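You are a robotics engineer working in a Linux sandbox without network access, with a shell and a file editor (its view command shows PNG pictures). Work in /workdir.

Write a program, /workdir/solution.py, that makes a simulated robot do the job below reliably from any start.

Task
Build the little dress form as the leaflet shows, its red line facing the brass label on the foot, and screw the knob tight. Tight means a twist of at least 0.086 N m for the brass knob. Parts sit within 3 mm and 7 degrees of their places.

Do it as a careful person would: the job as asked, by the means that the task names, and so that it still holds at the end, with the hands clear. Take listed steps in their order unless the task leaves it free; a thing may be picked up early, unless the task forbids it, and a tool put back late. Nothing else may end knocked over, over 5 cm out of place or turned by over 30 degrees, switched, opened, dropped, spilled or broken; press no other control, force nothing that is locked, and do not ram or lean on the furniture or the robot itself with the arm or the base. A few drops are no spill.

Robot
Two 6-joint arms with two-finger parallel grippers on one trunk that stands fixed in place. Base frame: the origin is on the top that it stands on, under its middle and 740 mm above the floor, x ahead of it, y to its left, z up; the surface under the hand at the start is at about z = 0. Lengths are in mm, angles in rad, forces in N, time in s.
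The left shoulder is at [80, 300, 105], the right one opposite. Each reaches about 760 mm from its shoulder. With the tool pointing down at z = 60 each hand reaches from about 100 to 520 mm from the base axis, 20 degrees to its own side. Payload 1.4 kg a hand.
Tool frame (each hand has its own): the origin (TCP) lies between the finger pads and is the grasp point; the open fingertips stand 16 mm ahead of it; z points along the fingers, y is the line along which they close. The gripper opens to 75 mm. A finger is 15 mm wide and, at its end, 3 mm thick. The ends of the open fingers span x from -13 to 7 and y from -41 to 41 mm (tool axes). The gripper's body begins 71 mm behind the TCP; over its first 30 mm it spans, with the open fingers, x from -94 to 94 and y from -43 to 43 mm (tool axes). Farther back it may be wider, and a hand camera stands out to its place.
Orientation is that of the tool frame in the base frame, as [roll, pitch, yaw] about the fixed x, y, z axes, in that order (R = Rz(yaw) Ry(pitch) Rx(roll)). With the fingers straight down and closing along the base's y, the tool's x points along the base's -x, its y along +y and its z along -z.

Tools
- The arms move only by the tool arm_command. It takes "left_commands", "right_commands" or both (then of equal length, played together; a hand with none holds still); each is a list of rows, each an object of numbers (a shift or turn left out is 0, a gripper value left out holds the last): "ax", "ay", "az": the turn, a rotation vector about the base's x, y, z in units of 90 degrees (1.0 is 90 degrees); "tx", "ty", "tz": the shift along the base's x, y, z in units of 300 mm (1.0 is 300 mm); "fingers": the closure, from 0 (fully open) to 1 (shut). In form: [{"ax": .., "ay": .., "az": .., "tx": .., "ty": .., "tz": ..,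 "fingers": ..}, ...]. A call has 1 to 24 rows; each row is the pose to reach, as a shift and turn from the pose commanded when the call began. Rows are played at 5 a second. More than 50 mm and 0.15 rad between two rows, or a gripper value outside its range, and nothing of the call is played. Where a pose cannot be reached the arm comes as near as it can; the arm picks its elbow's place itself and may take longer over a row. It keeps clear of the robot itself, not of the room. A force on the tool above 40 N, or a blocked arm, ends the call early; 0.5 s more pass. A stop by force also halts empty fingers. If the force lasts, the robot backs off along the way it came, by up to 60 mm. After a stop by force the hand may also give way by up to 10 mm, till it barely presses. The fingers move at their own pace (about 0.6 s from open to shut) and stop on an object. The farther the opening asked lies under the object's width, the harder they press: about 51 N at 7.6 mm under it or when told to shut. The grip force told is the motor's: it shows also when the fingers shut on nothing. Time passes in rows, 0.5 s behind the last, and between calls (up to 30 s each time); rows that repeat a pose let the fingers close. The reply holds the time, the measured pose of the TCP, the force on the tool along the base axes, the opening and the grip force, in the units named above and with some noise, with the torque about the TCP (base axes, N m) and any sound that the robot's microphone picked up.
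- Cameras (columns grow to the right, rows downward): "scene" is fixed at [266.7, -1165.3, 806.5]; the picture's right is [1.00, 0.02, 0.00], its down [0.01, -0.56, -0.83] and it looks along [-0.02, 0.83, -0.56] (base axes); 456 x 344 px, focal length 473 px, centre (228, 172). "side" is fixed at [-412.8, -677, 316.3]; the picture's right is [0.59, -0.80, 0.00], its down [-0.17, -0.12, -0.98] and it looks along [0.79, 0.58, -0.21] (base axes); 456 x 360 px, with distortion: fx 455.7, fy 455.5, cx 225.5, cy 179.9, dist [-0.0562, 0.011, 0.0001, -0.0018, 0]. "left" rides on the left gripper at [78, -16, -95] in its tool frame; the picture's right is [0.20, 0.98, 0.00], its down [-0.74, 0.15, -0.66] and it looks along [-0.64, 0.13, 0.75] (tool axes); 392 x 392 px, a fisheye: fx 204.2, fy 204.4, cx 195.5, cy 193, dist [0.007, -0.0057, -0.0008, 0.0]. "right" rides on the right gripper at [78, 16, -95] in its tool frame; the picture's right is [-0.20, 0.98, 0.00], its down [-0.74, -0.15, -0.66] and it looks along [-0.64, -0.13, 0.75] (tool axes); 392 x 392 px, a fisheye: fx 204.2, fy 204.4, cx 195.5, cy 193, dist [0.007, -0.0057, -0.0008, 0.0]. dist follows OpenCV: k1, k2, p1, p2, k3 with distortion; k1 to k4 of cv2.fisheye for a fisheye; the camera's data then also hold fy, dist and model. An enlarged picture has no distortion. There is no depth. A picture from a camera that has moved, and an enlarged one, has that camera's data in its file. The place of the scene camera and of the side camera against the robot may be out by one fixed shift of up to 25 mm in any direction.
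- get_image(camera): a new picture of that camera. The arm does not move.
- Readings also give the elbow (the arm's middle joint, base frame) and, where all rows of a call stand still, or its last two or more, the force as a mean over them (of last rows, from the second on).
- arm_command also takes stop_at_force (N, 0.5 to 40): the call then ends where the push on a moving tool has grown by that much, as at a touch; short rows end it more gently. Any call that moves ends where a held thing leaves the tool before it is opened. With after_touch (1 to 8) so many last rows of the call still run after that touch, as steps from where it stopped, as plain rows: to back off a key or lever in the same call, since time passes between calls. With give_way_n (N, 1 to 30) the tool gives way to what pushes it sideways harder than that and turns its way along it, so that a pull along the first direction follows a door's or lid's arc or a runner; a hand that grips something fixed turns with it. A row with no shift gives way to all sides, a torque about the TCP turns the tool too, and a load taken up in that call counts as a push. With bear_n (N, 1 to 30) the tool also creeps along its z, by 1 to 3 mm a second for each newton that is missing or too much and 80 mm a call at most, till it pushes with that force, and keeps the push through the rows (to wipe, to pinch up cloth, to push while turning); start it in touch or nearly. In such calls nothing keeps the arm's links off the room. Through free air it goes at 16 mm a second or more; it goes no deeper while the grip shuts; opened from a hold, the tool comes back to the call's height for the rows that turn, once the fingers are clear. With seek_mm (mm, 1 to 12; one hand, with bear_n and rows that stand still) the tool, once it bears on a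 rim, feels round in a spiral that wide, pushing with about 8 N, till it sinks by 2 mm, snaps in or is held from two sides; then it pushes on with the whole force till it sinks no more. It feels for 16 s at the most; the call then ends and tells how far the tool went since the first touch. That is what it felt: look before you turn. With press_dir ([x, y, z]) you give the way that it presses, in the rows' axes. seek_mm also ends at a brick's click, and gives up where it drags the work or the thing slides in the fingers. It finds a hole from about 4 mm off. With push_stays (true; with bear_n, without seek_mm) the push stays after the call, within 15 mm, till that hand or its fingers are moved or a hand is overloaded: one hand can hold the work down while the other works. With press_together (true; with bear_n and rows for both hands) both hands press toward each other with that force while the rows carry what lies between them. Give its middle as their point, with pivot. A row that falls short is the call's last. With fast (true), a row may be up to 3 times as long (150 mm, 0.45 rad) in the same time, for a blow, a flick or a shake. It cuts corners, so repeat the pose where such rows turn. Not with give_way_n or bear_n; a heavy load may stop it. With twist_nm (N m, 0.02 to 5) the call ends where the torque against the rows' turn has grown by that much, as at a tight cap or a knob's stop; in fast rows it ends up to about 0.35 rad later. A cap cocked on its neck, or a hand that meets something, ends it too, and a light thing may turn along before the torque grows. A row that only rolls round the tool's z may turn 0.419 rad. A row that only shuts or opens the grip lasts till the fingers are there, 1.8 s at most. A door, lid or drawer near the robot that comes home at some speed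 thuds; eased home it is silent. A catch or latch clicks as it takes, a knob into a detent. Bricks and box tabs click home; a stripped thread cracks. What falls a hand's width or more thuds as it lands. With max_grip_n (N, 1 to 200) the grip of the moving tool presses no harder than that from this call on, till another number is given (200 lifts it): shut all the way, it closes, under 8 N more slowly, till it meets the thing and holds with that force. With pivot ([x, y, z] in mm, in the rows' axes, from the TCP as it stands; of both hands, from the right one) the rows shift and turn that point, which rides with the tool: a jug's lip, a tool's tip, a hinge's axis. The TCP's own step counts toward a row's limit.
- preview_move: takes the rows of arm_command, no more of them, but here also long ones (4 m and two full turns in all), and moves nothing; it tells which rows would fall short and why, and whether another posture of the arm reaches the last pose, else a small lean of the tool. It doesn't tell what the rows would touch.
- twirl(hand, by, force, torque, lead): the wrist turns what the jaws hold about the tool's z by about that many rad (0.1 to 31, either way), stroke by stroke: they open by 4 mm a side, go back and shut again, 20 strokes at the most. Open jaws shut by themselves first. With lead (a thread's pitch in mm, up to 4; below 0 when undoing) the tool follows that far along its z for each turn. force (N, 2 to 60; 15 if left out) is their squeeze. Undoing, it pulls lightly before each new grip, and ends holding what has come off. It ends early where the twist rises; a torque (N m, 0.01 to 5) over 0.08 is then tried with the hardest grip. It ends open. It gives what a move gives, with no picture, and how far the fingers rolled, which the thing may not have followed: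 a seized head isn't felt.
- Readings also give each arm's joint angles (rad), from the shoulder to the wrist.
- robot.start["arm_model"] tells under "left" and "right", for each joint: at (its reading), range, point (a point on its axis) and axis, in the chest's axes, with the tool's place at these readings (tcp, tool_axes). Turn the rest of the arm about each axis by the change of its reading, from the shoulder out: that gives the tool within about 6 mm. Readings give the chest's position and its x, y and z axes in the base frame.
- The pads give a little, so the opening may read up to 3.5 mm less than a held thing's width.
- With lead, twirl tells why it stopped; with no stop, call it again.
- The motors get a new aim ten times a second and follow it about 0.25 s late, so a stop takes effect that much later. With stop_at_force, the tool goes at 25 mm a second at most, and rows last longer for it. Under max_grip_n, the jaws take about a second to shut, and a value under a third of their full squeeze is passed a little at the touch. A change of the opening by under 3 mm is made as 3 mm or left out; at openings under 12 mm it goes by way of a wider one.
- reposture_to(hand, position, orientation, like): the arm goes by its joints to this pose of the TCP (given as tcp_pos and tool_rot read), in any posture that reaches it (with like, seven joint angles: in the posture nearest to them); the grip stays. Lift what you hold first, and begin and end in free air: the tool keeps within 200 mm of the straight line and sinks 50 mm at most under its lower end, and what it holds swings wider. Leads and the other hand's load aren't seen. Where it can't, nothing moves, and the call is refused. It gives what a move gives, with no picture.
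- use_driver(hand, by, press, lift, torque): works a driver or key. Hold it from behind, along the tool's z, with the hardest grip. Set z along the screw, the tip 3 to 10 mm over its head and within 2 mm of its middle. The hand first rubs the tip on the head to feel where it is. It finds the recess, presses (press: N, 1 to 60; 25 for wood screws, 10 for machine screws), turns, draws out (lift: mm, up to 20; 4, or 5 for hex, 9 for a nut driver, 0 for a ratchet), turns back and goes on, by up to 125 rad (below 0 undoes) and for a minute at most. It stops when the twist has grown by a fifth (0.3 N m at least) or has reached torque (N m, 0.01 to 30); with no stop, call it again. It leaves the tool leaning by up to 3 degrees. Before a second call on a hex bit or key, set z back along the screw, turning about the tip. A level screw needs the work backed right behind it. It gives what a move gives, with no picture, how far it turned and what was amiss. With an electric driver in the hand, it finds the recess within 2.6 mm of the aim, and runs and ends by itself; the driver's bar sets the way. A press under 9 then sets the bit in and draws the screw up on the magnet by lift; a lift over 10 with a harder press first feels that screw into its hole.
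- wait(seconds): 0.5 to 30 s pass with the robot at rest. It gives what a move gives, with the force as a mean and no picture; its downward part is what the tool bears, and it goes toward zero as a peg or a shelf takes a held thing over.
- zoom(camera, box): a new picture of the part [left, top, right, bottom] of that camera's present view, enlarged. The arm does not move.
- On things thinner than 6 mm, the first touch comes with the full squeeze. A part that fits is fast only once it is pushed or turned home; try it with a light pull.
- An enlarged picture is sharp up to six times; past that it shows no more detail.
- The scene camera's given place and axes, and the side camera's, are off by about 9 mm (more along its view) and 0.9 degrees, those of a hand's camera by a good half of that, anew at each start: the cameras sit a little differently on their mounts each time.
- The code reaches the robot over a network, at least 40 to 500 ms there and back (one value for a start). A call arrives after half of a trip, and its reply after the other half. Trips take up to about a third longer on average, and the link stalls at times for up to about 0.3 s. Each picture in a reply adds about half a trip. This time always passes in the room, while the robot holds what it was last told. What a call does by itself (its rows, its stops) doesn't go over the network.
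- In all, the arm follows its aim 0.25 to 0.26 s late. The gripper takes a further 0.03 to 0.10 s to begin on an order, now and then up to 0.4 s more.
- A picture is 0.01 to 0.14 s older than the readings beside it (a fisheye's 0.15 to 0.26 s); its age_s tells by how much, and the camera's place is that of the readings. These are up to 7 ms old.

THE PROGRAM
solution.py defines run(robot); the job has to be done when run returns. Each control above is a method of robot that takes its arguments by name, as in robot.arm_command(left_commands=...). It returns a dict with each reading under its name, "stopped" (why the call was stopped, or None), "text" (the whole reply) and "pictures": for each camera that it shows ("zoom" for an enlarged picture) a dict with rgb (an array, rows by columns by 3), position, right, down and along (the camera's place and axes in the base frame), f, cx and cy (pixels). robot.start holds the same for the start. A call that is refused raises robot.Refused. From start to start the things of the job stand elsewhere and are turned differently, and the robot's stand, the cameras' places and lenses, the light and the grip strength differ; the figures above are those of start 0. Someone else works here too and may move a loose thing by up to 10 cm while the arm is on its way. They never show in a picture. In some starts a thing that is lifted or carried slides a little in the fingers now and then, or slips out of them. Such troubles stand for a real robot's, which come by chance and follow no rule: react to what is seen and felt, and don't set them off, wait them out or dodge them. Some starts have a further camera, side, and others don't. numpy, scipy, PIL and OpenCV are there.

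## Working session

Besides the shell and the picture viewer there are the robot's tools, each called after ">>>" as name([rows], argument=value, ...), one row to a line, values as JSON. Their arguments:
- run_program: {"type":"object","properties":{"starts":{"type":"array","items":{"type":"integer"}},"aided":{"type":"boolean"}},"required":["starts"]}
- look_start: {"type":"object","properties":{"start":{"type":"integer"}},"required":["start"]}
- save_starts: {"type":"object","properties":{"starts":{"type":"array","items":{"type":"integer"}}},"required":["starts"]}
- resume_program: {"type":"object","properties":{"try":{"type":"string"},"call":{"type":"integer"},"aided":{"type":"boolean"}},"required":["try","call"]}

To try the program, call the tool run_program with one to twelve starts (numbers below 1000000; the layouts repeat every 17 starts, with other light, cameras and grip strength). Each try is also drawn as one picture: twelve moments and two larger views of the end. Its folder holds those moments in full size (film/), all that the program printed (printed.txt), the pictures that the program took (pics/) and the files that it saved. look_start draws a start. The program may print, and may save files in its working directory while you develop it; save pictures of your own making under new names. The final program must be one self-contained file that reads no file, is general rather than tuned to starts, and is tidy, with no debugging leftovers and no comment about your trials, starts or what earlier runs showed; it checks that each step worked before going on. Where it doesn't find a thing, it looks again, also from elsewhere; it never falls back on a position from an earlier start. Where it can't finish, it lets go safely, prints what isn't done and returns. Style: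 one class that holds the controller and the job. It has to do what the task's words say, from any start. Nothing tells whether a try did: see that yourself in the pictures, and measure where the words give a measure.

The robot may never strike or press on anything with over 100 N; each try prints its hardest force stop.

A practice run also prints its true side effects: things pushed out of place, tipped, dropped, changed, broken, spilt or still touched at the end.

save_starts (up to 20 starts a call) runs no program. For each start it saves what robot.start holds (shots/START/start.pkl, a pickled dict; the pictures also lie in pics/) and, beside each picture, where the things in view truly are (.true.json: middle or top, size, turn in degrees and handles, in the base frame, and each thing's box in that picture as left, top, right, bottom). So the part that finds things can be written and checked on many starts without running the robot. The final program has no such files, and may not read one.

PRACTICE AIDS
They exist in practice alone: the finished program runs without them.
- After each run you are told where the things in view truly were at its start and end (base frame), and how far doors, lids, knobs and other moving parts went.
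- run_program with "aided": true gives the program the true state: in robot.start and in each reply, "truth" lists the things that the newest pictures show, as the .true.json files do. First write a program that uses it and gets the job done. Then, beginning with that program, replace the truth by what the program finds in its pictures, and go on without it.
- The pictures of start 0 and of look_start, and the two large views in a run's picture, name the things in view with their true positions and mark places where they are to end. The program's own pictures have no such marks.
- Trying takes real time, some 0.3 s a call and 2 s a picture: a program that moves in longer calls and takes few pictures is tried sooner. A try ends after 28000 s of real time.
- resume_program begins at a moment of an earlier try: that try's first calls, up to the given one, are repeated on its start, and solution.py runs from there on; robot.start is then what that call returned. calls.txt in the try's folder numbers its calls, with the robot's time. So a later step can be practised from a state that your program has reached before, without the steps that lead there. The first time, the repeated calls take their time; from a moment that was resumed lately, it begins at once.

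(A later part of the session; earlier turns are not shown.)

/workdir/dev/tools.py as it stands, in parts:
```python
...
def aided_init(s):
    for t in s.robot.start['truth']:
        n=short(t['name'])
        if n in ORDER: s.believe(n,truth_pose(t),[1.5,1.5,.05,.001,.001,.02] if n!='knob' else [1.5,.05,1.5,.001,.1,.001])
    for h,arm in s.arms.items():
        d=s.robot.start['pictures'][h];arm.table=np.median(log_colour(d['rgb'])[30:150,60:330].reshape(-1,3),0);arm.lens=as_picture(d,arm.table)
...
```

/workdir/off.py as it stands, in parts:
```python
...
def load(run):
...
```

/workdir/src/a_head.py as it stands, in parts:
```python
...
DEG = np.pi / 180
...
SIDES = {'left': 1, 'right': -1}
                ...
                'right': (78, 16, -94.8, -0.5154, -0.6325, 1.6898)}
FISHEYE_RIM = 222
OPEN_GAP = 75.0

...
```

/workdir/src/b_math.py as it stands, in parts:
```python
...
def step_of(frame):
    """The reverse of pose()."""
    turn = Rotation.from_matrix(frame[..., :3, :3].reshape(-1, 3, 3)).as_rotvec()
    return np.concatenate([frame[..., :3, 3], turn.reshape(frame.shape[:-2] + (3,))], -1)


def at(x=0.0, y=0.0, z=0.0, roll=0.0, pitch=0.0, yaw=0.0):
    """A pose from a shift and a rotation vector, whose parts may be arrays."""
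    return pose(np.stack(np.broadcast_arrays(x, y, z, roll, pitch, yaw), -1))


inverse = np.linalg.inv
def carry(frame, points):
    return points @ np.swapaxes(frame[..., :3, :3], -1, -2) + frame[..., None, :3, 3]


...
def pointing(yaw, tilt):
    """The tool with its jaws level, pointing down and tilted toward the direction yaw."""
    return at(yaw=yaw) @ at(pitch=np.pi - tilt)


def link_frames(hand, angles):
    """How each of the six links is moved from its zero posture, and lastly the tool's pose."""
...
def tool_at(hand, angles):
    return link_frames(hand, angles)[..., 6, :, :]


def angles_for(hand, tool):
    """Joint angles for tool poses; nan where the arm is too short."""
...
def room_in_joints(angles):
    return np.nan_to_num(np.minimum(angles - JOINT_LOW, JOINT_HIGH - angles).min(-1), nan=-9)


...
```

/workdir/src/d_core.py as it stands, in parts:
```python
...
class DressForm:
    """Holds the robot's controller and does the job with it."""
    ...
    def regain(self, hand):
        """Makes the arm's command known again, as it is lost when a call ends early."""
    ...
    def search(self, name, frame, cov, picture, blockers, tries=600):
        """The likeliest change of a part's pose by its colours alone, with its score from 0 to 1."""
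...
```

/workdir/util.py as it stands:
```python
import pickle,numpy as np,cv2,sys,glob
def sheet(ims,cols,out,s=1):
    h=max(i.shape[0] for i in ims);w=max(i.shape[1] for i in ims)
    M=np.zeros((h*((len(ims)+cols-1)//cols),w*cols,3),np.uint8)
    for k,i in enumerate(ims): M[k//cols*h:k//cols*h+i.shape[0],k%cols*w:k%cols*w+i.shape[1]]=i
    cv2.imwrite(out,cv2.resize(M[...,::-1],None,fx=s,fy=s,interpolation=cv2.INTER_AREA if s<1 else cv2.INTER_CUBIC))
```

View /workdir/v/a.png

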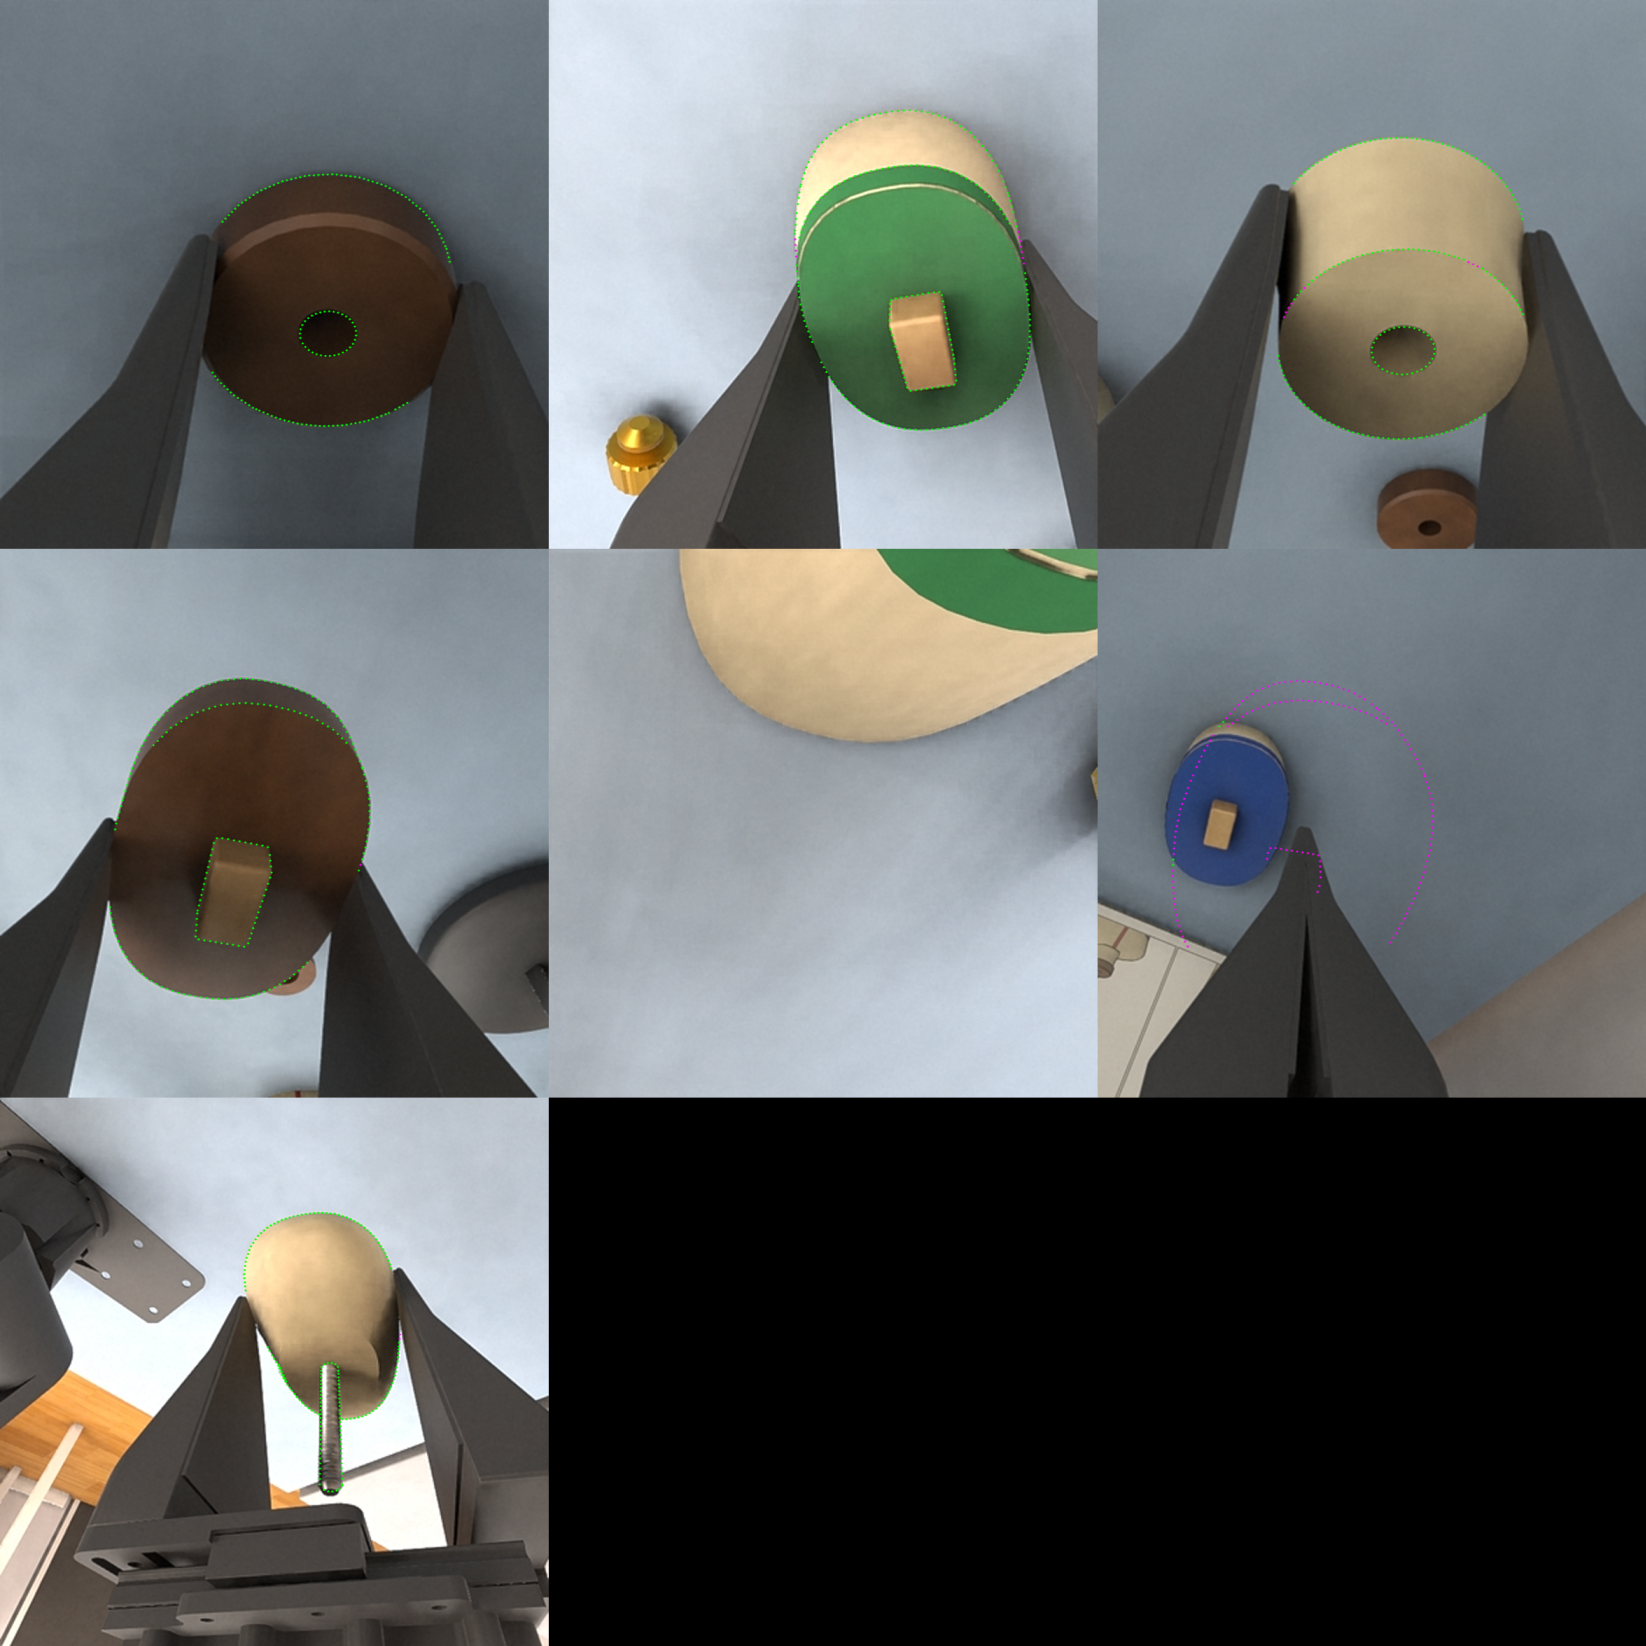

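View /workdir/v/b.png

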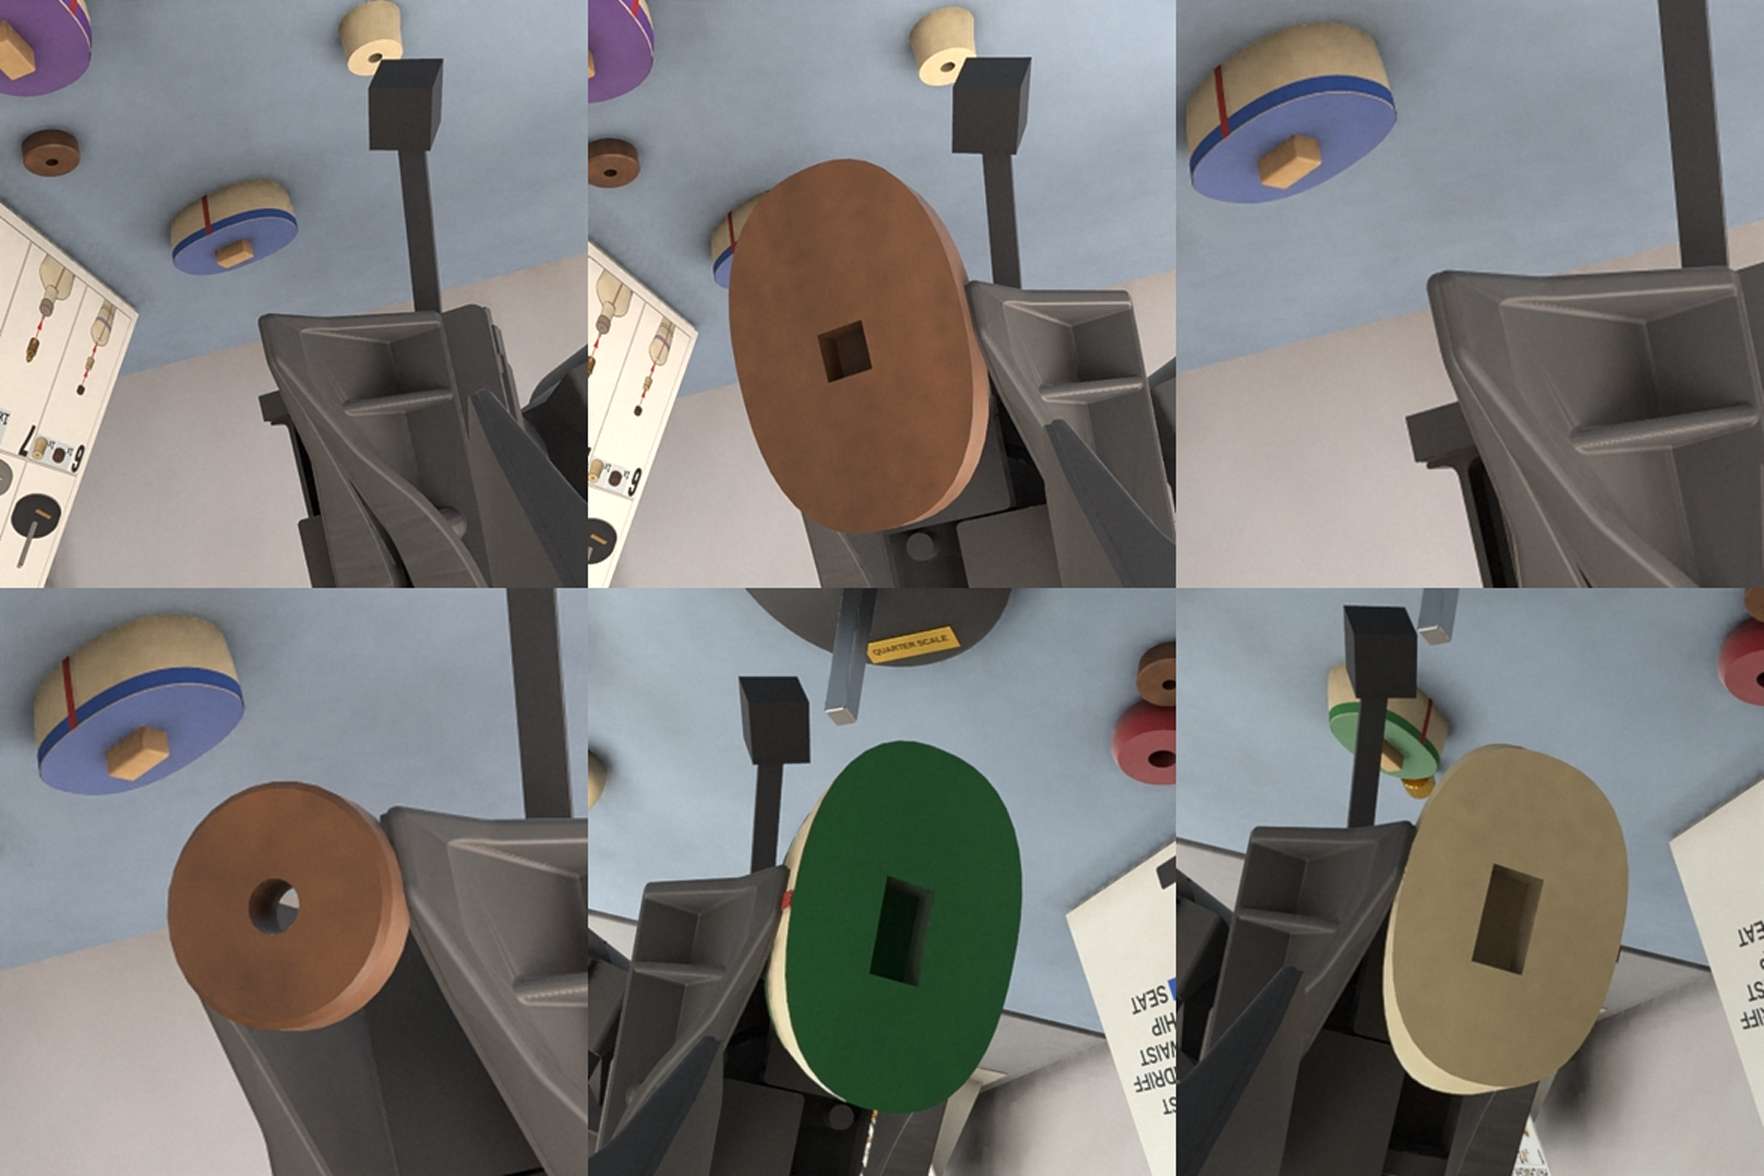

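```bash
cd /workdir && python3 - <<'E'
import json,glob
for s in range(17):
    T={}
    for f in glob.glob(f'shots/{s}/pics/*.true.json'):
        for t in json.load(open(f))['things']: T[t['name']]=t
    print(s,len(T),[(n[:4],[int(x) for x in T[n]['centre'][:2]],int(T[n]['yaw'])) for n in('iron foot','brass knob','shoulder section','leaflet','figure card') if n in T])
E
cat > dev/x3.py <<'E'
def run(robot):
    s=DressForm(robot);aided_init(s)
    h='left';s.regain(h)
    def prev(qs):
        start, frames = tool_at(h, s.arms[h].aim), tool_at(h, np.array(qs))
        steps = np.c_[(frames - start)[:, :3, 3] / 300, step_of(frames @ inverse(start))[:, 3:] / (90 * DEG)]
        return robot.preview_move(left_commands=[dict(zip(('tx', 'ty', 'tz', 'ax', 'ay', 'az'), step.tolist())) for step in steps])
    q0=s.arms[h].aim
    r=prev([q0+.1]);print(r)
    out=[]
    rng=np.random.default_rng(0)
    while len(out)<400:
        b=rng.uniform(-2,2);rad=rng.uniform(90,300)
        T=at(60+rad*np.cos(b),300+rad*np.sin(b),rng.choice([20,60,150,250,310]))@pointing(b+rng.uniform(-1.8,1.8),rng.uniform(-.3,1.5))
        q=angles_for(h,T)
        if room_in_joints(q)<.05 or abs(q[0])>2: continue
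        m=q0.copy();m[0]=q[0];m[1]-=.3
        m[3]-=.3
        try: r=prev(list(np.linspace(q0,m,5)[1:])+list(np.linspace(m,q,11)[1:]))
        except robot.Refused as e: print(e);continue
        out.append((q,r['text']))
    pickle.dump(out,open('prev.pkl','wb'))
    print([o[1] for o in out if 'short' in o[1]][:3])
E
./mk dev/tools.py dev/x3.py
```

```text
0 15 [('iron', [349, -125], 43), ('bras', [377, -394], -67), ('shou', [197, -402], -118), ('leaf', [655, 259], -91), ('figu', [667, -283], -93)]
1 15 [('iron', [261, 35], -140), ('bras', [381, -77], 53), ('shou', [419, 68], 152), ('leaf', [633, 379], -85), ('figu', [649, -138], -99)]
2 15 [('iron', [324, 233], -167), ('bras', [481, 144], -117), ('shou', [256, -251], -14), ('leaf', [643, 451], -92), ('figu', [595, -188], -93)]
3 15 [('iron', [221, 195], -150), ('bras', [308, 18], 32), ('shou', [280, -279], 5), ('leaf', [665, 429], -90), ('figu', [652, -71], -96)]
4 15 [('iron', [407, 90], 19), ('bras', [181, -111], -153), ('shou', [281, -68], -16), ('leaf', [613, 392], -88), ('figu', [625, -128], -90)]
5 15 [('iron', [440, -38], -46), ('bras', [481, -310], 143), ('shou', [244, 116], -145), ('leaf', [649, 311], -91), ('figu', [654, -206], -91)]
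6 15 [('iron', [185, 157], -109), ('bras', [385, 236], 5), ('shou', [166, -152], -78), ('leaf', [661, 441], -90), ('figu', [668, -138], -93)]
7 15 [('iron', [379, 25], 87), ('bras', [460, -110], -17), ('shou', [357, -220], -91), ('leaf', [654, 346], -91), ('figu', [640, -158], -88)]
8 15 [('iron', [401, 4], -15), ('bras', [317, 193], 154), ('shou', [236, 183], -178), ('leaf', [644, 445], -92), ('figu', [662, -143], -93)]
9 15 [('iron', [318, -103], 5), ('bras', [393, 107], -86), ('shou', [379, -303], -97), ('leaf', [653, 226], -90), ('figu', [658, -186], -86)]
10 15 [('iron', [134, 128], -157), ('bras', [482, 83], -145), ('shou', [182, -29], -55), ('leaf', [609, 470], -90), ('figu', [620, -58], -90)]
11 15 [('iron', [325, -13], -88), ('bras', [430, 150], -17), ('shou', [182, -77], 91), ('leaf', [579, 297], -88), ('figu', [550, -241], -90)]
12 15 [('iron', [184, -38], 40), ('bras', [386, -115], 68), ('shou', [204, -184], 9), ('leaf', [559, 320], -90), ('figu', [567, -195], -92)]
13 15 [('iron', [298, 233], -90), ('bras', [510, 85], 115), ('shou', [487, -88], 2), ('leaf', [659, 420], -90), ('figu', [668, -142], -93)]
14 15 [('iron', [392, 109], 81), ('bras', [523, 221], -39), ('shou', [294, -47], -25), ('leaf', [571, 523], -89), ('figu', [634, -91], -91)]
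15 15 [('iron', [274, 119], -2), ('bras', [329, -89], -165), ('shou', [217, -359], 6), ('leaf', [605, 363], -90), ('figu', [611, -60], -86)]
16 15 [('iron', [377, 244], 0), ('bras', [386, -70], -138), ('shou', [209, 123], -169), ('leaf', [663, 401], -89), ('figu', [650, -97], -97)]
```

>>> run_program(starts=[0], aided=true)

```text
start 0: the program ran to its end; ended at 66 s after 402 calls; force stops 0; side effects: none; picture: runs/012_start0/film.png
truly, at the start (base frame, mm): iron foot middle [349.0, -125.0, 42.0], turned 43.0 degrees; felt ring middle [518.0, -171.0, 9.0], turned -58.0 degrees; turned sleeve middle [225.0, -64.0, 18.0], turned 122.0 degrees; oval plate middle [243.0, 67.0, 11.0], turned -122.0 degrees; seat section middle [385.0, 365.0, 18.0], turned 20.0 degrees; hip section middle [407.0, -287.0, 19.0], turned 139.0 degrees; waist section middle [551.0, -76.0, 18.0], turned 98.0 degrees; midriff section middle [185.0, -246.0, 18.0], turned 168.0 degrees; bust section middle [465.0, 114.0, 20.0], turned -89.0 degrees; shoulder section middle [197.0, -402.0, 36.0], turned -118.0 degrees; neck section middle [334.0, 228.0, 9.0], turned 90.0 degrees; neck disc middle [510.0, 232.0, 5.0], turned 18.0 degrees; brass knob middle [377.0, -394.0, 11.0], turned -67.0 degrees; leaflet middle [655.0, 259.0, 133.0], turned -91.0 degrees; figure card middle [667.0, -283.0, 120.0], turned -93.0 degrees
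truly, at the end (base frame, mm): iron foot middle [349.0, -125.0, 42.0], turned 43.0 degrees; felt ring middle [518.0, -171.0, 9.0], turned -58.0 degrees; turned sleeve middle [225.0, -64.0, 18.0], turned 122.0 degrees; oval plate middle [243.0, 67.0, 11.0], turned -122.0 degrees; seat section middle [385.0, 365.0, 18.0], turned 20.0 degrees; hip section middle [407.0, -287.0, 19.0], turned 139.0 degrees; waist section middle [551.0, -76.0, 18.0], turned 98.0 degrees; midriff section middle [185.0, -246.0, 18.0], turned 168.0 degrees; bust section middle [465.0, 114.0, 20.0], turned -89.0 degrees; shoulder section middle [197.0, -402.0, 36.0], turned -118.0 degrees; neck section middle [334.0, 228.0, 9.0], turned 90.0 degrees; neck disc middle [510.0, 232.0, 5.0], turned 18.0 degrees; brass knob middle [377.0, -394.0, 11.0], turned -67.0 degrees; leaflet middle [655.0, 259.0, 133.0], turned -91.0 degrees; figure card middle [667.0, -283.0, 120.0], turned -93.0 degrees
171.0, 9.0], 'size': [52.0, 49.0, 18.0], 'yaw': -58.0, 'tilt': 0, 'foot_top_z': [0.0, 18.0]}, {'name': 'turned sleeve', 'centre': [225.0, -64.0, 18.0], 'size': [32.0, 30.0, 36.0], 'yaw': 122.0, 'tilt': 0, 'foot_top_z': [0.0, 36.0]}, {'name': 'oval plate', 'centre': [243.0, 67.0, 11.0], 'size': [80.0, 54.0, 22.0], 'yaw': -122.0, 'tilt': 0, 'foot_top_z': [0.0, 22.0]}, {'name': 'seat section', 'centre': [385.0, 365.0, 18.0], 'size': [85.0, 58.0, 35.0], 'yaw': 20.0, 'tilt': 0, 'foot_top_z': [0.0, 35.0]}, {'name': 'hip section', 'centre': [407.0, -287.0, 19.0], 'size': [85.0, 58.0, 37.0], 'yaw': 139.0, 'tilt': 0, 'foot_top_z': [0.0, 37.0]}, {'name': 'waist section', 'centre': [551.0, -76.0, 18.0], 'size': [74.0, 52.0, 35.0], 'yaw': 98.0, 'tilt': 0, 'foot_top_z': [0.0, 35.0]}, {'name': 'midriff section', 'centre':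 [185.0, -246.0, 18.0], 'size': [66.0, 50.0, 35.0], 'yaw': 168.0, 'tilt': 0, 'foot_top_z': [0.0, 35.0]}, {'name': 'bust section', 'centre': [465.0, 114.0, 20.0], 'size': [77.0, 58.0, 39.0], 'yaw': -89.0, 'tilt': 0, 'foot_top_z': [0.0, 39.0]}, {'name': 'shoulder section', 'centre': [197.0, -402.0, 36.0], 'size': [83.0, 55.0, 71.0], 'yaw': -118.0, 'tilt': 0, 'foot_top_z': [0.0, 71.0]}, {'name': 'neck section', 'centre': [334.0, 228.0, 9.0], 'size': [29.0, 29.0, 18.0], 'yaw': 90.0, 'tilt': 0, 'foot_top_z': [0.0, 18.0]}, {'name': 'neck disc', 'centre': [510.0, 232.0, 5.0], 'size': [31.0, 31.0, 10.0], 'yaw': 18.0, 'tilt': 0, 'foot_top_z': [0.0, 10.0]}, {'name': 'brass knob', 'centre': [377.0, -394.0, 11.0], 'size': [22.0, 22.0, 28.0], 'yaw': -67.0, 'tilt': 90, 'foot_top_z': [0.0, 22.0]}, {'name': 'leaflet', 'centre': [655.0, 259.0, 133.0], 'size': [420.0, 193.0, 265.0], 'yaw': -91.0, 'tilt': 0, 'foot_top_z': [0.0, 265.0]}, {'name': 'figure card', 'centre': [667.0, -283.0, 120.0], 'size': [240.0, 178.0, 239.0], 'yaw': -93.0, 'tilt': 0, 'foot_top_z': [0.0, 239.0]}], 'pictures': {}}
["left hand would fall short: row 14 (row 14: the arm would meet the robot's body; short by 11.0 mm and 0.052 rad; no clear posture reaches the last pose from here; it does with the tool turned by [-0.244, 0.332, 0.332] rad about the base axes)", "left hand would fall short: row 13, 14 (row 13: the arm would meet the robot's body; short by 26.0 mm and 0.07 rad; another posture of the arm reaches the last pose)", "left hand would fall short: row 12, 13, 14 (row 12: the arm would meet the robot's body; short by 7.0 mm and 0.035 rad; another posture of the arm reaches the last pose)"]
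```

```bash
cd /workdir && python3 - <<'E'
s=open('src/a_head.py').read()
add='''
# Balls (x, y, z, radius) that fill the left arm's links in their zero posture, the hand and a finger.
LINK_BALLS = [[(60, 300, 35, 46), (70, 300, 100, 46)], [(80, 300, z, 36) for z in (155, 205, 255, 310, 369)],
              [(105, 300, 405, 38)] + [(x, 300, 429, 35) for x in (150, 195, 240, 285)],
              [(325, 300, 429, 40), (350, 300, 390, 40), (365, 300, 355, 38)], [(325, 300, 345, 36)]]
HAND_BALLS = ([(85, -18, -106, 21), (5, -4, -114, 12), (30, -9, -112, 12), (55, -13, -110, 12), (-44, 0, -108, 34),
               (-44, 0, -140, 34), (-80, 0, -98, 24)] + [(x, y, -74, 18) for x in (-80, -45, -10) for y in (-30, 0, 30)])
FINGER_BALLS = [(2, 2, 13.5, 3.5), (-4, 2, 13.5, 3.5), (0, 4, 3, 5.5), (-12, 4, 2, 5.5), (-1, 7, -12, 8),
                (-22, 7, -10, 8), (-3, 10, -30, 11), (-22, 10, -28, 11), (-42, 10, -30, 11), (-7, 14, -52, 15),
                (-35, 14, -52, 15), (-62, 14, -52, 15), (-85, 14, -56, 15)]
'''
s=s.replace("FISHEYE_RIM = 222\n",add.lstrip('\n')+"FISHEYE_RIM = 222\n")
open('src/a_head.py','w').write(s)
E
cat >> src/b_math.py <<'E'

def arm_balls(hand, angles, gap, load=()):
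    """The balls that fill an arm and its load: their middles and radii, from the base outward."""
    mirror = [1, SIDES[hand], 1, 1]
    finger = np.array(FINGER_BALLS) + [0, gap / 2, 0, 0]
    groups = [np.array(balls) * mirror for balls in LINK_BALLS]
    groups.append(np.vstack([np.array(HAND_BALLS) * mirror, finger, finger * [1, -1, 1, 1], *load]))
    frames = link_frames(hand, angles)
    return (np.concatenate([carry(frames[..., i, :, :], balls[:, :3]) for i, balls in zip((0, 1, 2, 3, 4, 6), groups)], -2),
            np.concatenate(groups)[:, 3])


def ball_gaps(first, first_radii, second, second_radii):
    """The least distance between two sets of balls."""
    square = ((first ** 2).sum(-1)[..., None] + (second ** 2).sum(-1)[..., None, :]
              - 2 * first @ np.swapaxes(second, -1, -2))
    return (np.sqrt(square.clip(0)) - first_radii[:, None] - second_radii).min((-2, -1))

E
cat > t2.py <<'E'
from util import *
exec(''.join(open('src/'+f).read() for f in ('a_head.py','b_math.py')))
import re
L=pickle.load(open('runs/012_start0/prev.pkl','rb'))
q=np.array([l[0] for l in L]);bad=np.array([bool(re.search(r'14 \(',l[1])) for l in L]);anyb=np.array(['short' in l[1] for l in L])
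X,r=arm_balls('left',q,75)
g1=ball_gaps(X[:,15:],r[15:],X[:,:6],r[:6]);g2=ball_gaps(X[:,16:],r[16:],X[:,6:11],r[6:11]);g3=(np.hypot(X[:,7:,0]+30,X[:,7:,1])-r[7:]).min(1)
print(bad.sum(),anyb.sum())
for i in np.argsort(g1):
    if bad[i] and g1[i]>5: print(i,g1[i].round(),g2[i].round(),g3[i].round(),q[i].round(2),tool_at('left',q[i])[:3,3].round(),L[i][1][27:110])
print(np.sort(g1[~bad])[:20].round(),np.sort(g2[~bad])[:20].round(),np.sort(g3[~bad])[:20].round())
E
python3 t2.py
```

```text
102 102
161 5.0 91.0 87.0 [ 1.85 -0.56  2.47  1.05  1.62  0.25] [ 20. 174.  60.]  row 5, 6, 7, 8, 9, 10, 11, 12, 13, 14 (row 5: the arm would meet the robot's body;
156 6.0 83.0 192.0 [-1.53 -0.57  2.48  1.22  1.64  1.39] [ 96. 422.  60.]  row 14 (row 14: the arm would meet the robot's body; short by 25.0 mm and 0.105 ra
390 6.0 94.0 157.0 [ 1.06 -0.21  2.48  1.    1.63 -0.47] [147. 207.  20.]  row 14 (row 14: the arm would meet the robot's body; short by 11.0 mm and 0.017 ra
378 8.0 83.0 222.0 [-0.95 -0.45  2.45  1.22  1.51  0.69] [150. 360.  60.]  row 14 (row 14: the arm would meet the robot's body; short by 7.0 mm and 0.017 rad
1 10.0 82.0 249.0 [-0.37 -0.43  2.63  1.16  2.21  1.94] [137. 401.  20.]  row 14 (row 14: the arm would meet the robot's body; short by 11.0 mm and 0.052 ra
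150 11.0 109.0 52.0 [ 1.7  -0.43  2.6   0.54  1.44 -0.28] [23. 96. 20.]  row 6, 7, 8, 9, 10, 11, 12, 13, 14 (row 6: the arm would meet the robot's body; sh
51 12.0 77.0 98.0 [ 1.92 -0.72  2.18  1.32  1.45 -0.32] [ 10. 182. 150.]  row 4, 5, 6, 7, 8, 9, 10, 11, 12, 13, 14 (row 4: the arm would meet the robot's bo
129 14.0 94.0 100.0 [ 1.86 -0.56  2.63  0.99  1.62  0.51] [ 17. 203.  20.]  row 5, 6, 7, 8, 9, 10, 11, 12, 13, 14 (row 5: the arm would meet the robot's body;
83 21.0 105.0 122.0 [ 1.78 -1.26  2.93  0.54  2.25  0.44] [114. 118.  60.]  row 5, 6, 7, 8, 9, 10, 11, 12, 13, 14 (row 5: the arm would meet the robot's body;
119 22.0 82.0 54.0 [ 1.8  -0.21  2.36  1.24  1.72 -0.52] [ 80. 186.  60.]  row 5, 6, 7, 8, 9, 10, 11, 12, 13, 14 (row 5: the arm would meet the robot's body;
138 23.0 95.0 149.0 [ 1.22 -0.45  2.58  0.98  1.49 -1.17] [132. 182.  20.]  row 14 (row 14: the arm would meet the robot's body; short by 18.0 mm and 0.07 rad
185 23.0 109.0 44.0 [ 1.74 -0.55  2.66  0.57  1.74  0.33] [ 41. 109.  20.]  row 6, 7, 8, 9, 10, 11, 12, 13, 14 (row 6: the arm would meet the robot's body; sh
311 24.0 86.0 217.0 [-0.98 -0.46  2.44  1.17  1.57 -1.3 ] [103. 439.  60.]  row 14 (row 14: the arm would meet the robot's body; short by 4.0 mm and 0.017 rad
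325 28.0 93.0 254.0 [-1.16 -0.32  2.54  1.01  1.51  0.58] [135. 388.  20.]  row 14 (row 14: the arm would meet the robot's body; short by 25.0 mm and 0.052 ra
219 28.0 107.0 101.0 [ 1.85 -0.93  2.94  0.45  2.23  0.65] [ 92. 116.  20.]  row 5, 6, 7, 8, 9, 10, 11, 12, 13, 14 (row 5: the arm would meet the robot's body;
63 35.0 102.0 128.0 [ 1.79 -1.14  2.68  0.54  2.44  0.42] [135. 106. 150.]  row 5, 6, 7, 8, 9, 10, 11, 12, 13, 14 (row 5: the arm would meet the robot's body;
111 37.0 93.0 71.0 [ 1.61 -0.46  2.42  1.02  1.66  0.47] [ 48. 146.  60.]  row 9, 10, 11, 12, 13, 14 (row 9: the arm would meet the robot's body; short by 21
232 45.0 90.0 48.0 [ 1.54 -0.1   2.19  1.08  1.59 -0.45] [ 87. 112.  60.]  row 12, 13, 14 (row 12: the arm would meet the robot's body; short by 21.0 mm and 
82 52.0 100.0 104.0 [ 1.98 -1.15  2.28  0.81  1.97  0.15] [ 44. 116. 250.]  row 4, 5, 6, 7, 8, 9, 10, 11, 12, 13, 14 (row 4: the arm would meet the robot's bo
9 52.0 85.0 59.0 [ 1.75 -0.15  2.46  1.11  2.24  1.99] [101. 132.  20.]  row 7, 8, 9, 10, 11, 12, 13, 14 (row 7: the arm would meet the robot's body; short
177 53.0 79.0 12.0 [ 1.96 -0.26  1.93  1.3   1.53 -0.23] [-14. 113. 150.]  row 4, 5, 6, 7, 8, 9, 10, 11, 12, 13, 14 (row 4: the arm would meet the robot's bo
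43 62.0 69.0 124.0 [ 1.94 -0.67  2.22  1.41  2.27  1.29] [ 84. 153. 150.]  row 4, 5, 6, 7, 8, 9, 10, 11, 12, 13, 14 (row 4: the arm would meet the robot's bo
270 66.0 96.0 44.0 [ 1.62 -0.24  2.28  0.94  1.43 -0.72] [55. 91. 60.]  row 9, 10, 11, 12, 13, 14 (row 9: the arm would meet the robot's body; short by 9.
306 70.0 84.0 54.0 [ 1.63 -0.26  2.29  1.18  1.87  1.8 ] [ 57. 108.  60.]  row 10, 11, 12, 13, 14 (row 10: the arm would meet the robot's body; short by 15.0
207 70.0 97.0 41.0 [ 1.94 -0.49  2.45  0.91  1.9   0.85] [ 15. 121.  60.]  row 4, 5, 6, 7, 8, 9, 10, 11, 12, 13, 14 (row 4: the arm would meet the robot's bo
29 71.0 90.0 98.0 [ 1.9  -0.75  2.43  0.88  2.53  0.89] [112.  95. 150.]  row 4, 5, 6, 7, 8, 9, 10, 11, 12, 13, 14 (row 4: the arm would meet the robot's bo
392 74.0 74.0 66.0 [ 1.62 -0.53  2.1   1.37  1.26 -0.99] [ 36. 144. 150.]  row 9, 10, 11, 12, 13, 14 (row 9: the arm would meet the robot's body; short by 19
353 78.0 101.0 46.0 [ 1.31 -0.47  2.99 -0.49  0.62 -0.38] [-0. 36. 60.]  row 12, 13, 14 (row 12: the arm would meet the robot's body; short by 32.0 mm and 
12 85.0 93.0 42.0 [ 1.88 -0.31  2.36  0.96  2.14  1.32] [48. 89. 60.]  row 4, 5, 6, 7, 8, 9, 10, 11, 12, 13, 14 (row 4: the arm would meet the robot's bo
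364 91.0 113.0 1.0 [ 1.69 -0.22  2.53  0.29  1.2  -0.54] [-11.  32.  20.]  row 7, 8, 9, 10, 11, 12, 13, 14 (row 7: the arm would meet the robot's body; short
10 97.0 73.0 33.0 [ 1.59 -0.35  2.    1.37  1.19 -1.26] [ 33. 107. 150.]  row 9, 10, 11, 12, 13, 14 (row 9: the arm would meet the robot's body; short by 11
246 100.0 84.0 31.0 [1.75 0.1  2.41 0.99 2.63 1.98] [149.  92.  20.]  row 8, 9, 10, 11, 12, 13, 14 (row 8: the arm would meet the robot's body; short by
19 109.0 81.0 328.0 [-1.39 -0.03  2.18  1.18  2.3   1.85] [ 22. 531.  60.]  row 14 (row 14: joint 6 at its end (1 is at the shoulder); short by 10.0 mm and 2.
5 109.0 70.0 5.0 [ 1.65 -0.13  1.45  1.43  1.29 -0.59] [ 16.  37. 250.]  row 12, 13, 14 (row 12: the arm would meet the robot's body; short by 7.0 mm and 0
163 114.0 77.0 1.0 [ 1.72 -0.09  1.8   1.33  1.63  0.52] [ 14.  70. 150.]  row 7, 8, 9, 10, 11, 12, 13, 14 (row 7: the arm would meet the robot's body; short
215 119.0 95.0 21.0 [ 1.83 -0.01  2.49  0.67  2.64  1.58] [126.  61.  20.]  row 6, 7, 8, 9, 10, 11, 12, 13, 14 (row 6: the arm would meet the robot's body; sh
100 120.0 93.0 11.0 [ 1.63  0.28  1.99  1.02  1.7  -0.72] [95. 44. 20.]  row 10, 11, 12, 13, 14 (row 10: the arm would meet the robot's body; short by 18.0
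134 123.0 88.0 -4.0 [ 1.71 -0.02  1.74  1.13  1.65  0.26] [ 21.   8. 150.]  row 8, 9, 10, 11, 12, 13, 14 (row 8: the arm would meet the robot's body; short by
343 126.0 96.0 12.0 [1.39 0.02 2.22 0.94 1.75 1.75] [93. 48. 20.]  row 10, 11, 12, 13, 14 (row 10: the arm would meet the robot's body; short by 11.0
262 128.0 77.0 38.0 [1.49 0.1  2.02 1.27 2.17 2.  ] [140.  58.  60.]  row 9, 10, 11, 12, 13, 14 (row 9: the arm would meet the robot's body; short by 16
300 130.0 87.0 21.0 [ 1.74 -0.48  1.65  1.1   1.11 -0.36] [-40.  63. 310.]  row 6, 7, 8, 9, 10, 11, 12, 13, 14 (row 6: the arm would meet the robot's body; sh
279 135.0 76.0 2.0 [ 1.93 -0.16  1.87  1.32  2.    1.3 ] [  3.  61. 150.]  row 4, 5, 6, 7, 8, 9, 10, 11, 12, 13, 14 (row 4: the arm would meet the robot's bo
28 140.0 80.0 359.0 [-1.58  0.1   2.08  1.16  2.39  1.84] [-34. 549.  60.]  row 13, 14 (row 13: joint 6 at its end (1 is at the shoulder); short by 11.0 mm an
379 145.0 72.0 -34.0 [ 1.86  0.02  1.71  1.42  1.59 -1.31] [ 29.  34. 150.]  row 5, 6, 7, 8, 9, 10, 11, 12, 13, 14 (row 5: the arm would meet the robot's body;
26 147.0 102.0 30.0 [1.44 0.   2.24 0.76 1.95 1.22] [119.  38.  20.]  row 14 (row 14: the arm would meet the robot's body; short by 23.0 mm and 0.105 ra
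92 176.0 92.0 -9.0 [ 1.84 -0.21  1.98  0.95  2.17  0.91] [ 45.   7. 150.]  row 6, 7, 8, 9, 10, 11, 12, 13, 14 (row 6: the arm would meet the robot's body; sh
[-3. -1.  1.  5.  9. 11. 11. 15. 15. 15. 17. 18. 18. 18. 18. 19. 19. 21.
 21. 21.] [61. 65. 66. 67. 67. 67. 67. 68. 68. 68. 68. 68. 68. 68. 69. 69. 69. 69.
 69. 69.] [ -8.  28.  45.  47.  68.  70.  70.  72.  73.  76.  77.  83.  85.  88.
  95.  95.  97. 100. 100. 105.]
```

```bash
cd /workdir && cat > t2.py <<'E'
from util import *
exec(''.join(open('src/'+f).read() for f in ('a_head.py','b_math.py')))
import re
from scipy.optimize import differential_evolution
L=pickle.load(open('runs/012_start0/prev.pkl','rb'))
q0=np.array([0.01, 0.44, 1.354, 1.358, 1.56, 0.014]);Q=[];B=[]
for q,t in L:
    if 'joint 6' in t: continue
    m=q0.copy();m[0]=q[0];m[1]-=.3;m[3]-=.3
    rows=list(np.linspace(q0,m,5)[1:])+list(np.linspace(m,q,11)[1:])
    k=re.search(r'\(row (\d+):',t);k=int(k.group(1))-1 if k else 99
    for i,r in enumerate(rows[:k+1]):
        if i>=min(k,13)-2: Q.append(r);B.append(i==k)
Q=np.array(Q);B=np.array(B);X,r=arm_balls('left',Q,75)
def gaps(p):
    base=np.array([(60,300,35,p[0]),(70,300,100,p[1]),(p[2],300+p[3],p[4],p[5]),(p[2],300-p[3],p[4],p[5])])
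    g1=ball_gaps(X[:,15:],r[15:],base[:,:3],base[:,3])
    g3=(np.hypot(X[:,2:,0]-p[6]-p[7]*X[:,2:,2],X[:,2:,1])-r[2:]).min(1)-p[8]
    g4=ball_gaps(X[:,15:],r[15:],X[:,2:6],r[2:6])-p[9]
    return np.minimum(np.minimum(g1,g3),g4),g1,g3,g4
def cost(p):
    g=gaps(p)[0];return np.maximum(0,np.where(B,g+2,2-g)).clip(0,30).sum()
o=differential_evolution(cost,[(30,80),(30,80),(30,90),(40,110),(-20,40),(15,70),(-100,30),(-.4,.1),(30,130),(-20,30)],maxiter=60,popsize=8,seed=0,polish=False)
print(o.x.round(2),o.fun);g=gaps(o.x)
print(np.sort(g[0][B])[-12:].round(),np.sort(g[0][~B])[:12].round())
for i in np.argsort(-g[0]*B)[:8]: print(Q[i].round(2),tool_at('left',Q[i])[:3,3].round(),[x[i].round() for x in g])
E
python3 t2.py
```

```text
[31.11 54.09 64.13 74.6  21.01 43.38 26.33 -0.39 30.1  -4.12] 214.71676493871757
[0. 1. 1. 2. 3. 4. 4. 4. 4. 5. 6. 6.] [-10. -10.  -9.  -8.  -8.  -8.  -7.  -6.  -6.  -5.  -5.  -4.]
[-1.77 -0.26  2.39  0.95  1.57 -0.12] [ 23. 458.  38.] [np.float64(6.0), np.float64(6.0), np.float64(244.0), np.float64(11.0)]
[-0.95 -0.45  2.45  1.22  1.51  0.69] [150. 360.  60.] [np.float64(6.0), np.float64(6.0), np.float64(183.0), np.float64(42.0)]
[ 1.65 -0.08  1.43  1.36  1.35 -0.47] [ 19.  12. 245.] [np.float64(5.0), np.float64(190.0), np.float64(5.0), np.float64(119.0)]
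[ 0.9  -0.37  2.38  1.13  1.57 -0.4 ] [155. 209.  60.] [np.float64(4.0), np.float64(6.0), np.float64(139.0), np.float64(4.0)]
[ 0.35 -0.76  2.6   1.06  1.98  1.02] [189. 287.  49.] [np.float64(4.0), np.float64(4.0), np.float64(176.0), np.float64(57.0)]
[1.52 0.03 1.89 1.07 1.54 0.09] [66. 28. 96.] [np.float64(4.0), np.float64(124.0), np.float64(4.0), np.float64(102.0)]
[-1.31 -0.58  2.43  1.16  1.81  1.19] [ 98. 439.  72.] [np.float64(4.0), np.float64(4.0), np.float64(153.0), np.float64(56.0)]
[ 1.62 -0.19  1.73  1.22  1.41 -0.49] [ 40.  32. 196.] [np.float64(3.0), np.float64(145.0), np.float64(3.0), np.float64(112.0)]
```

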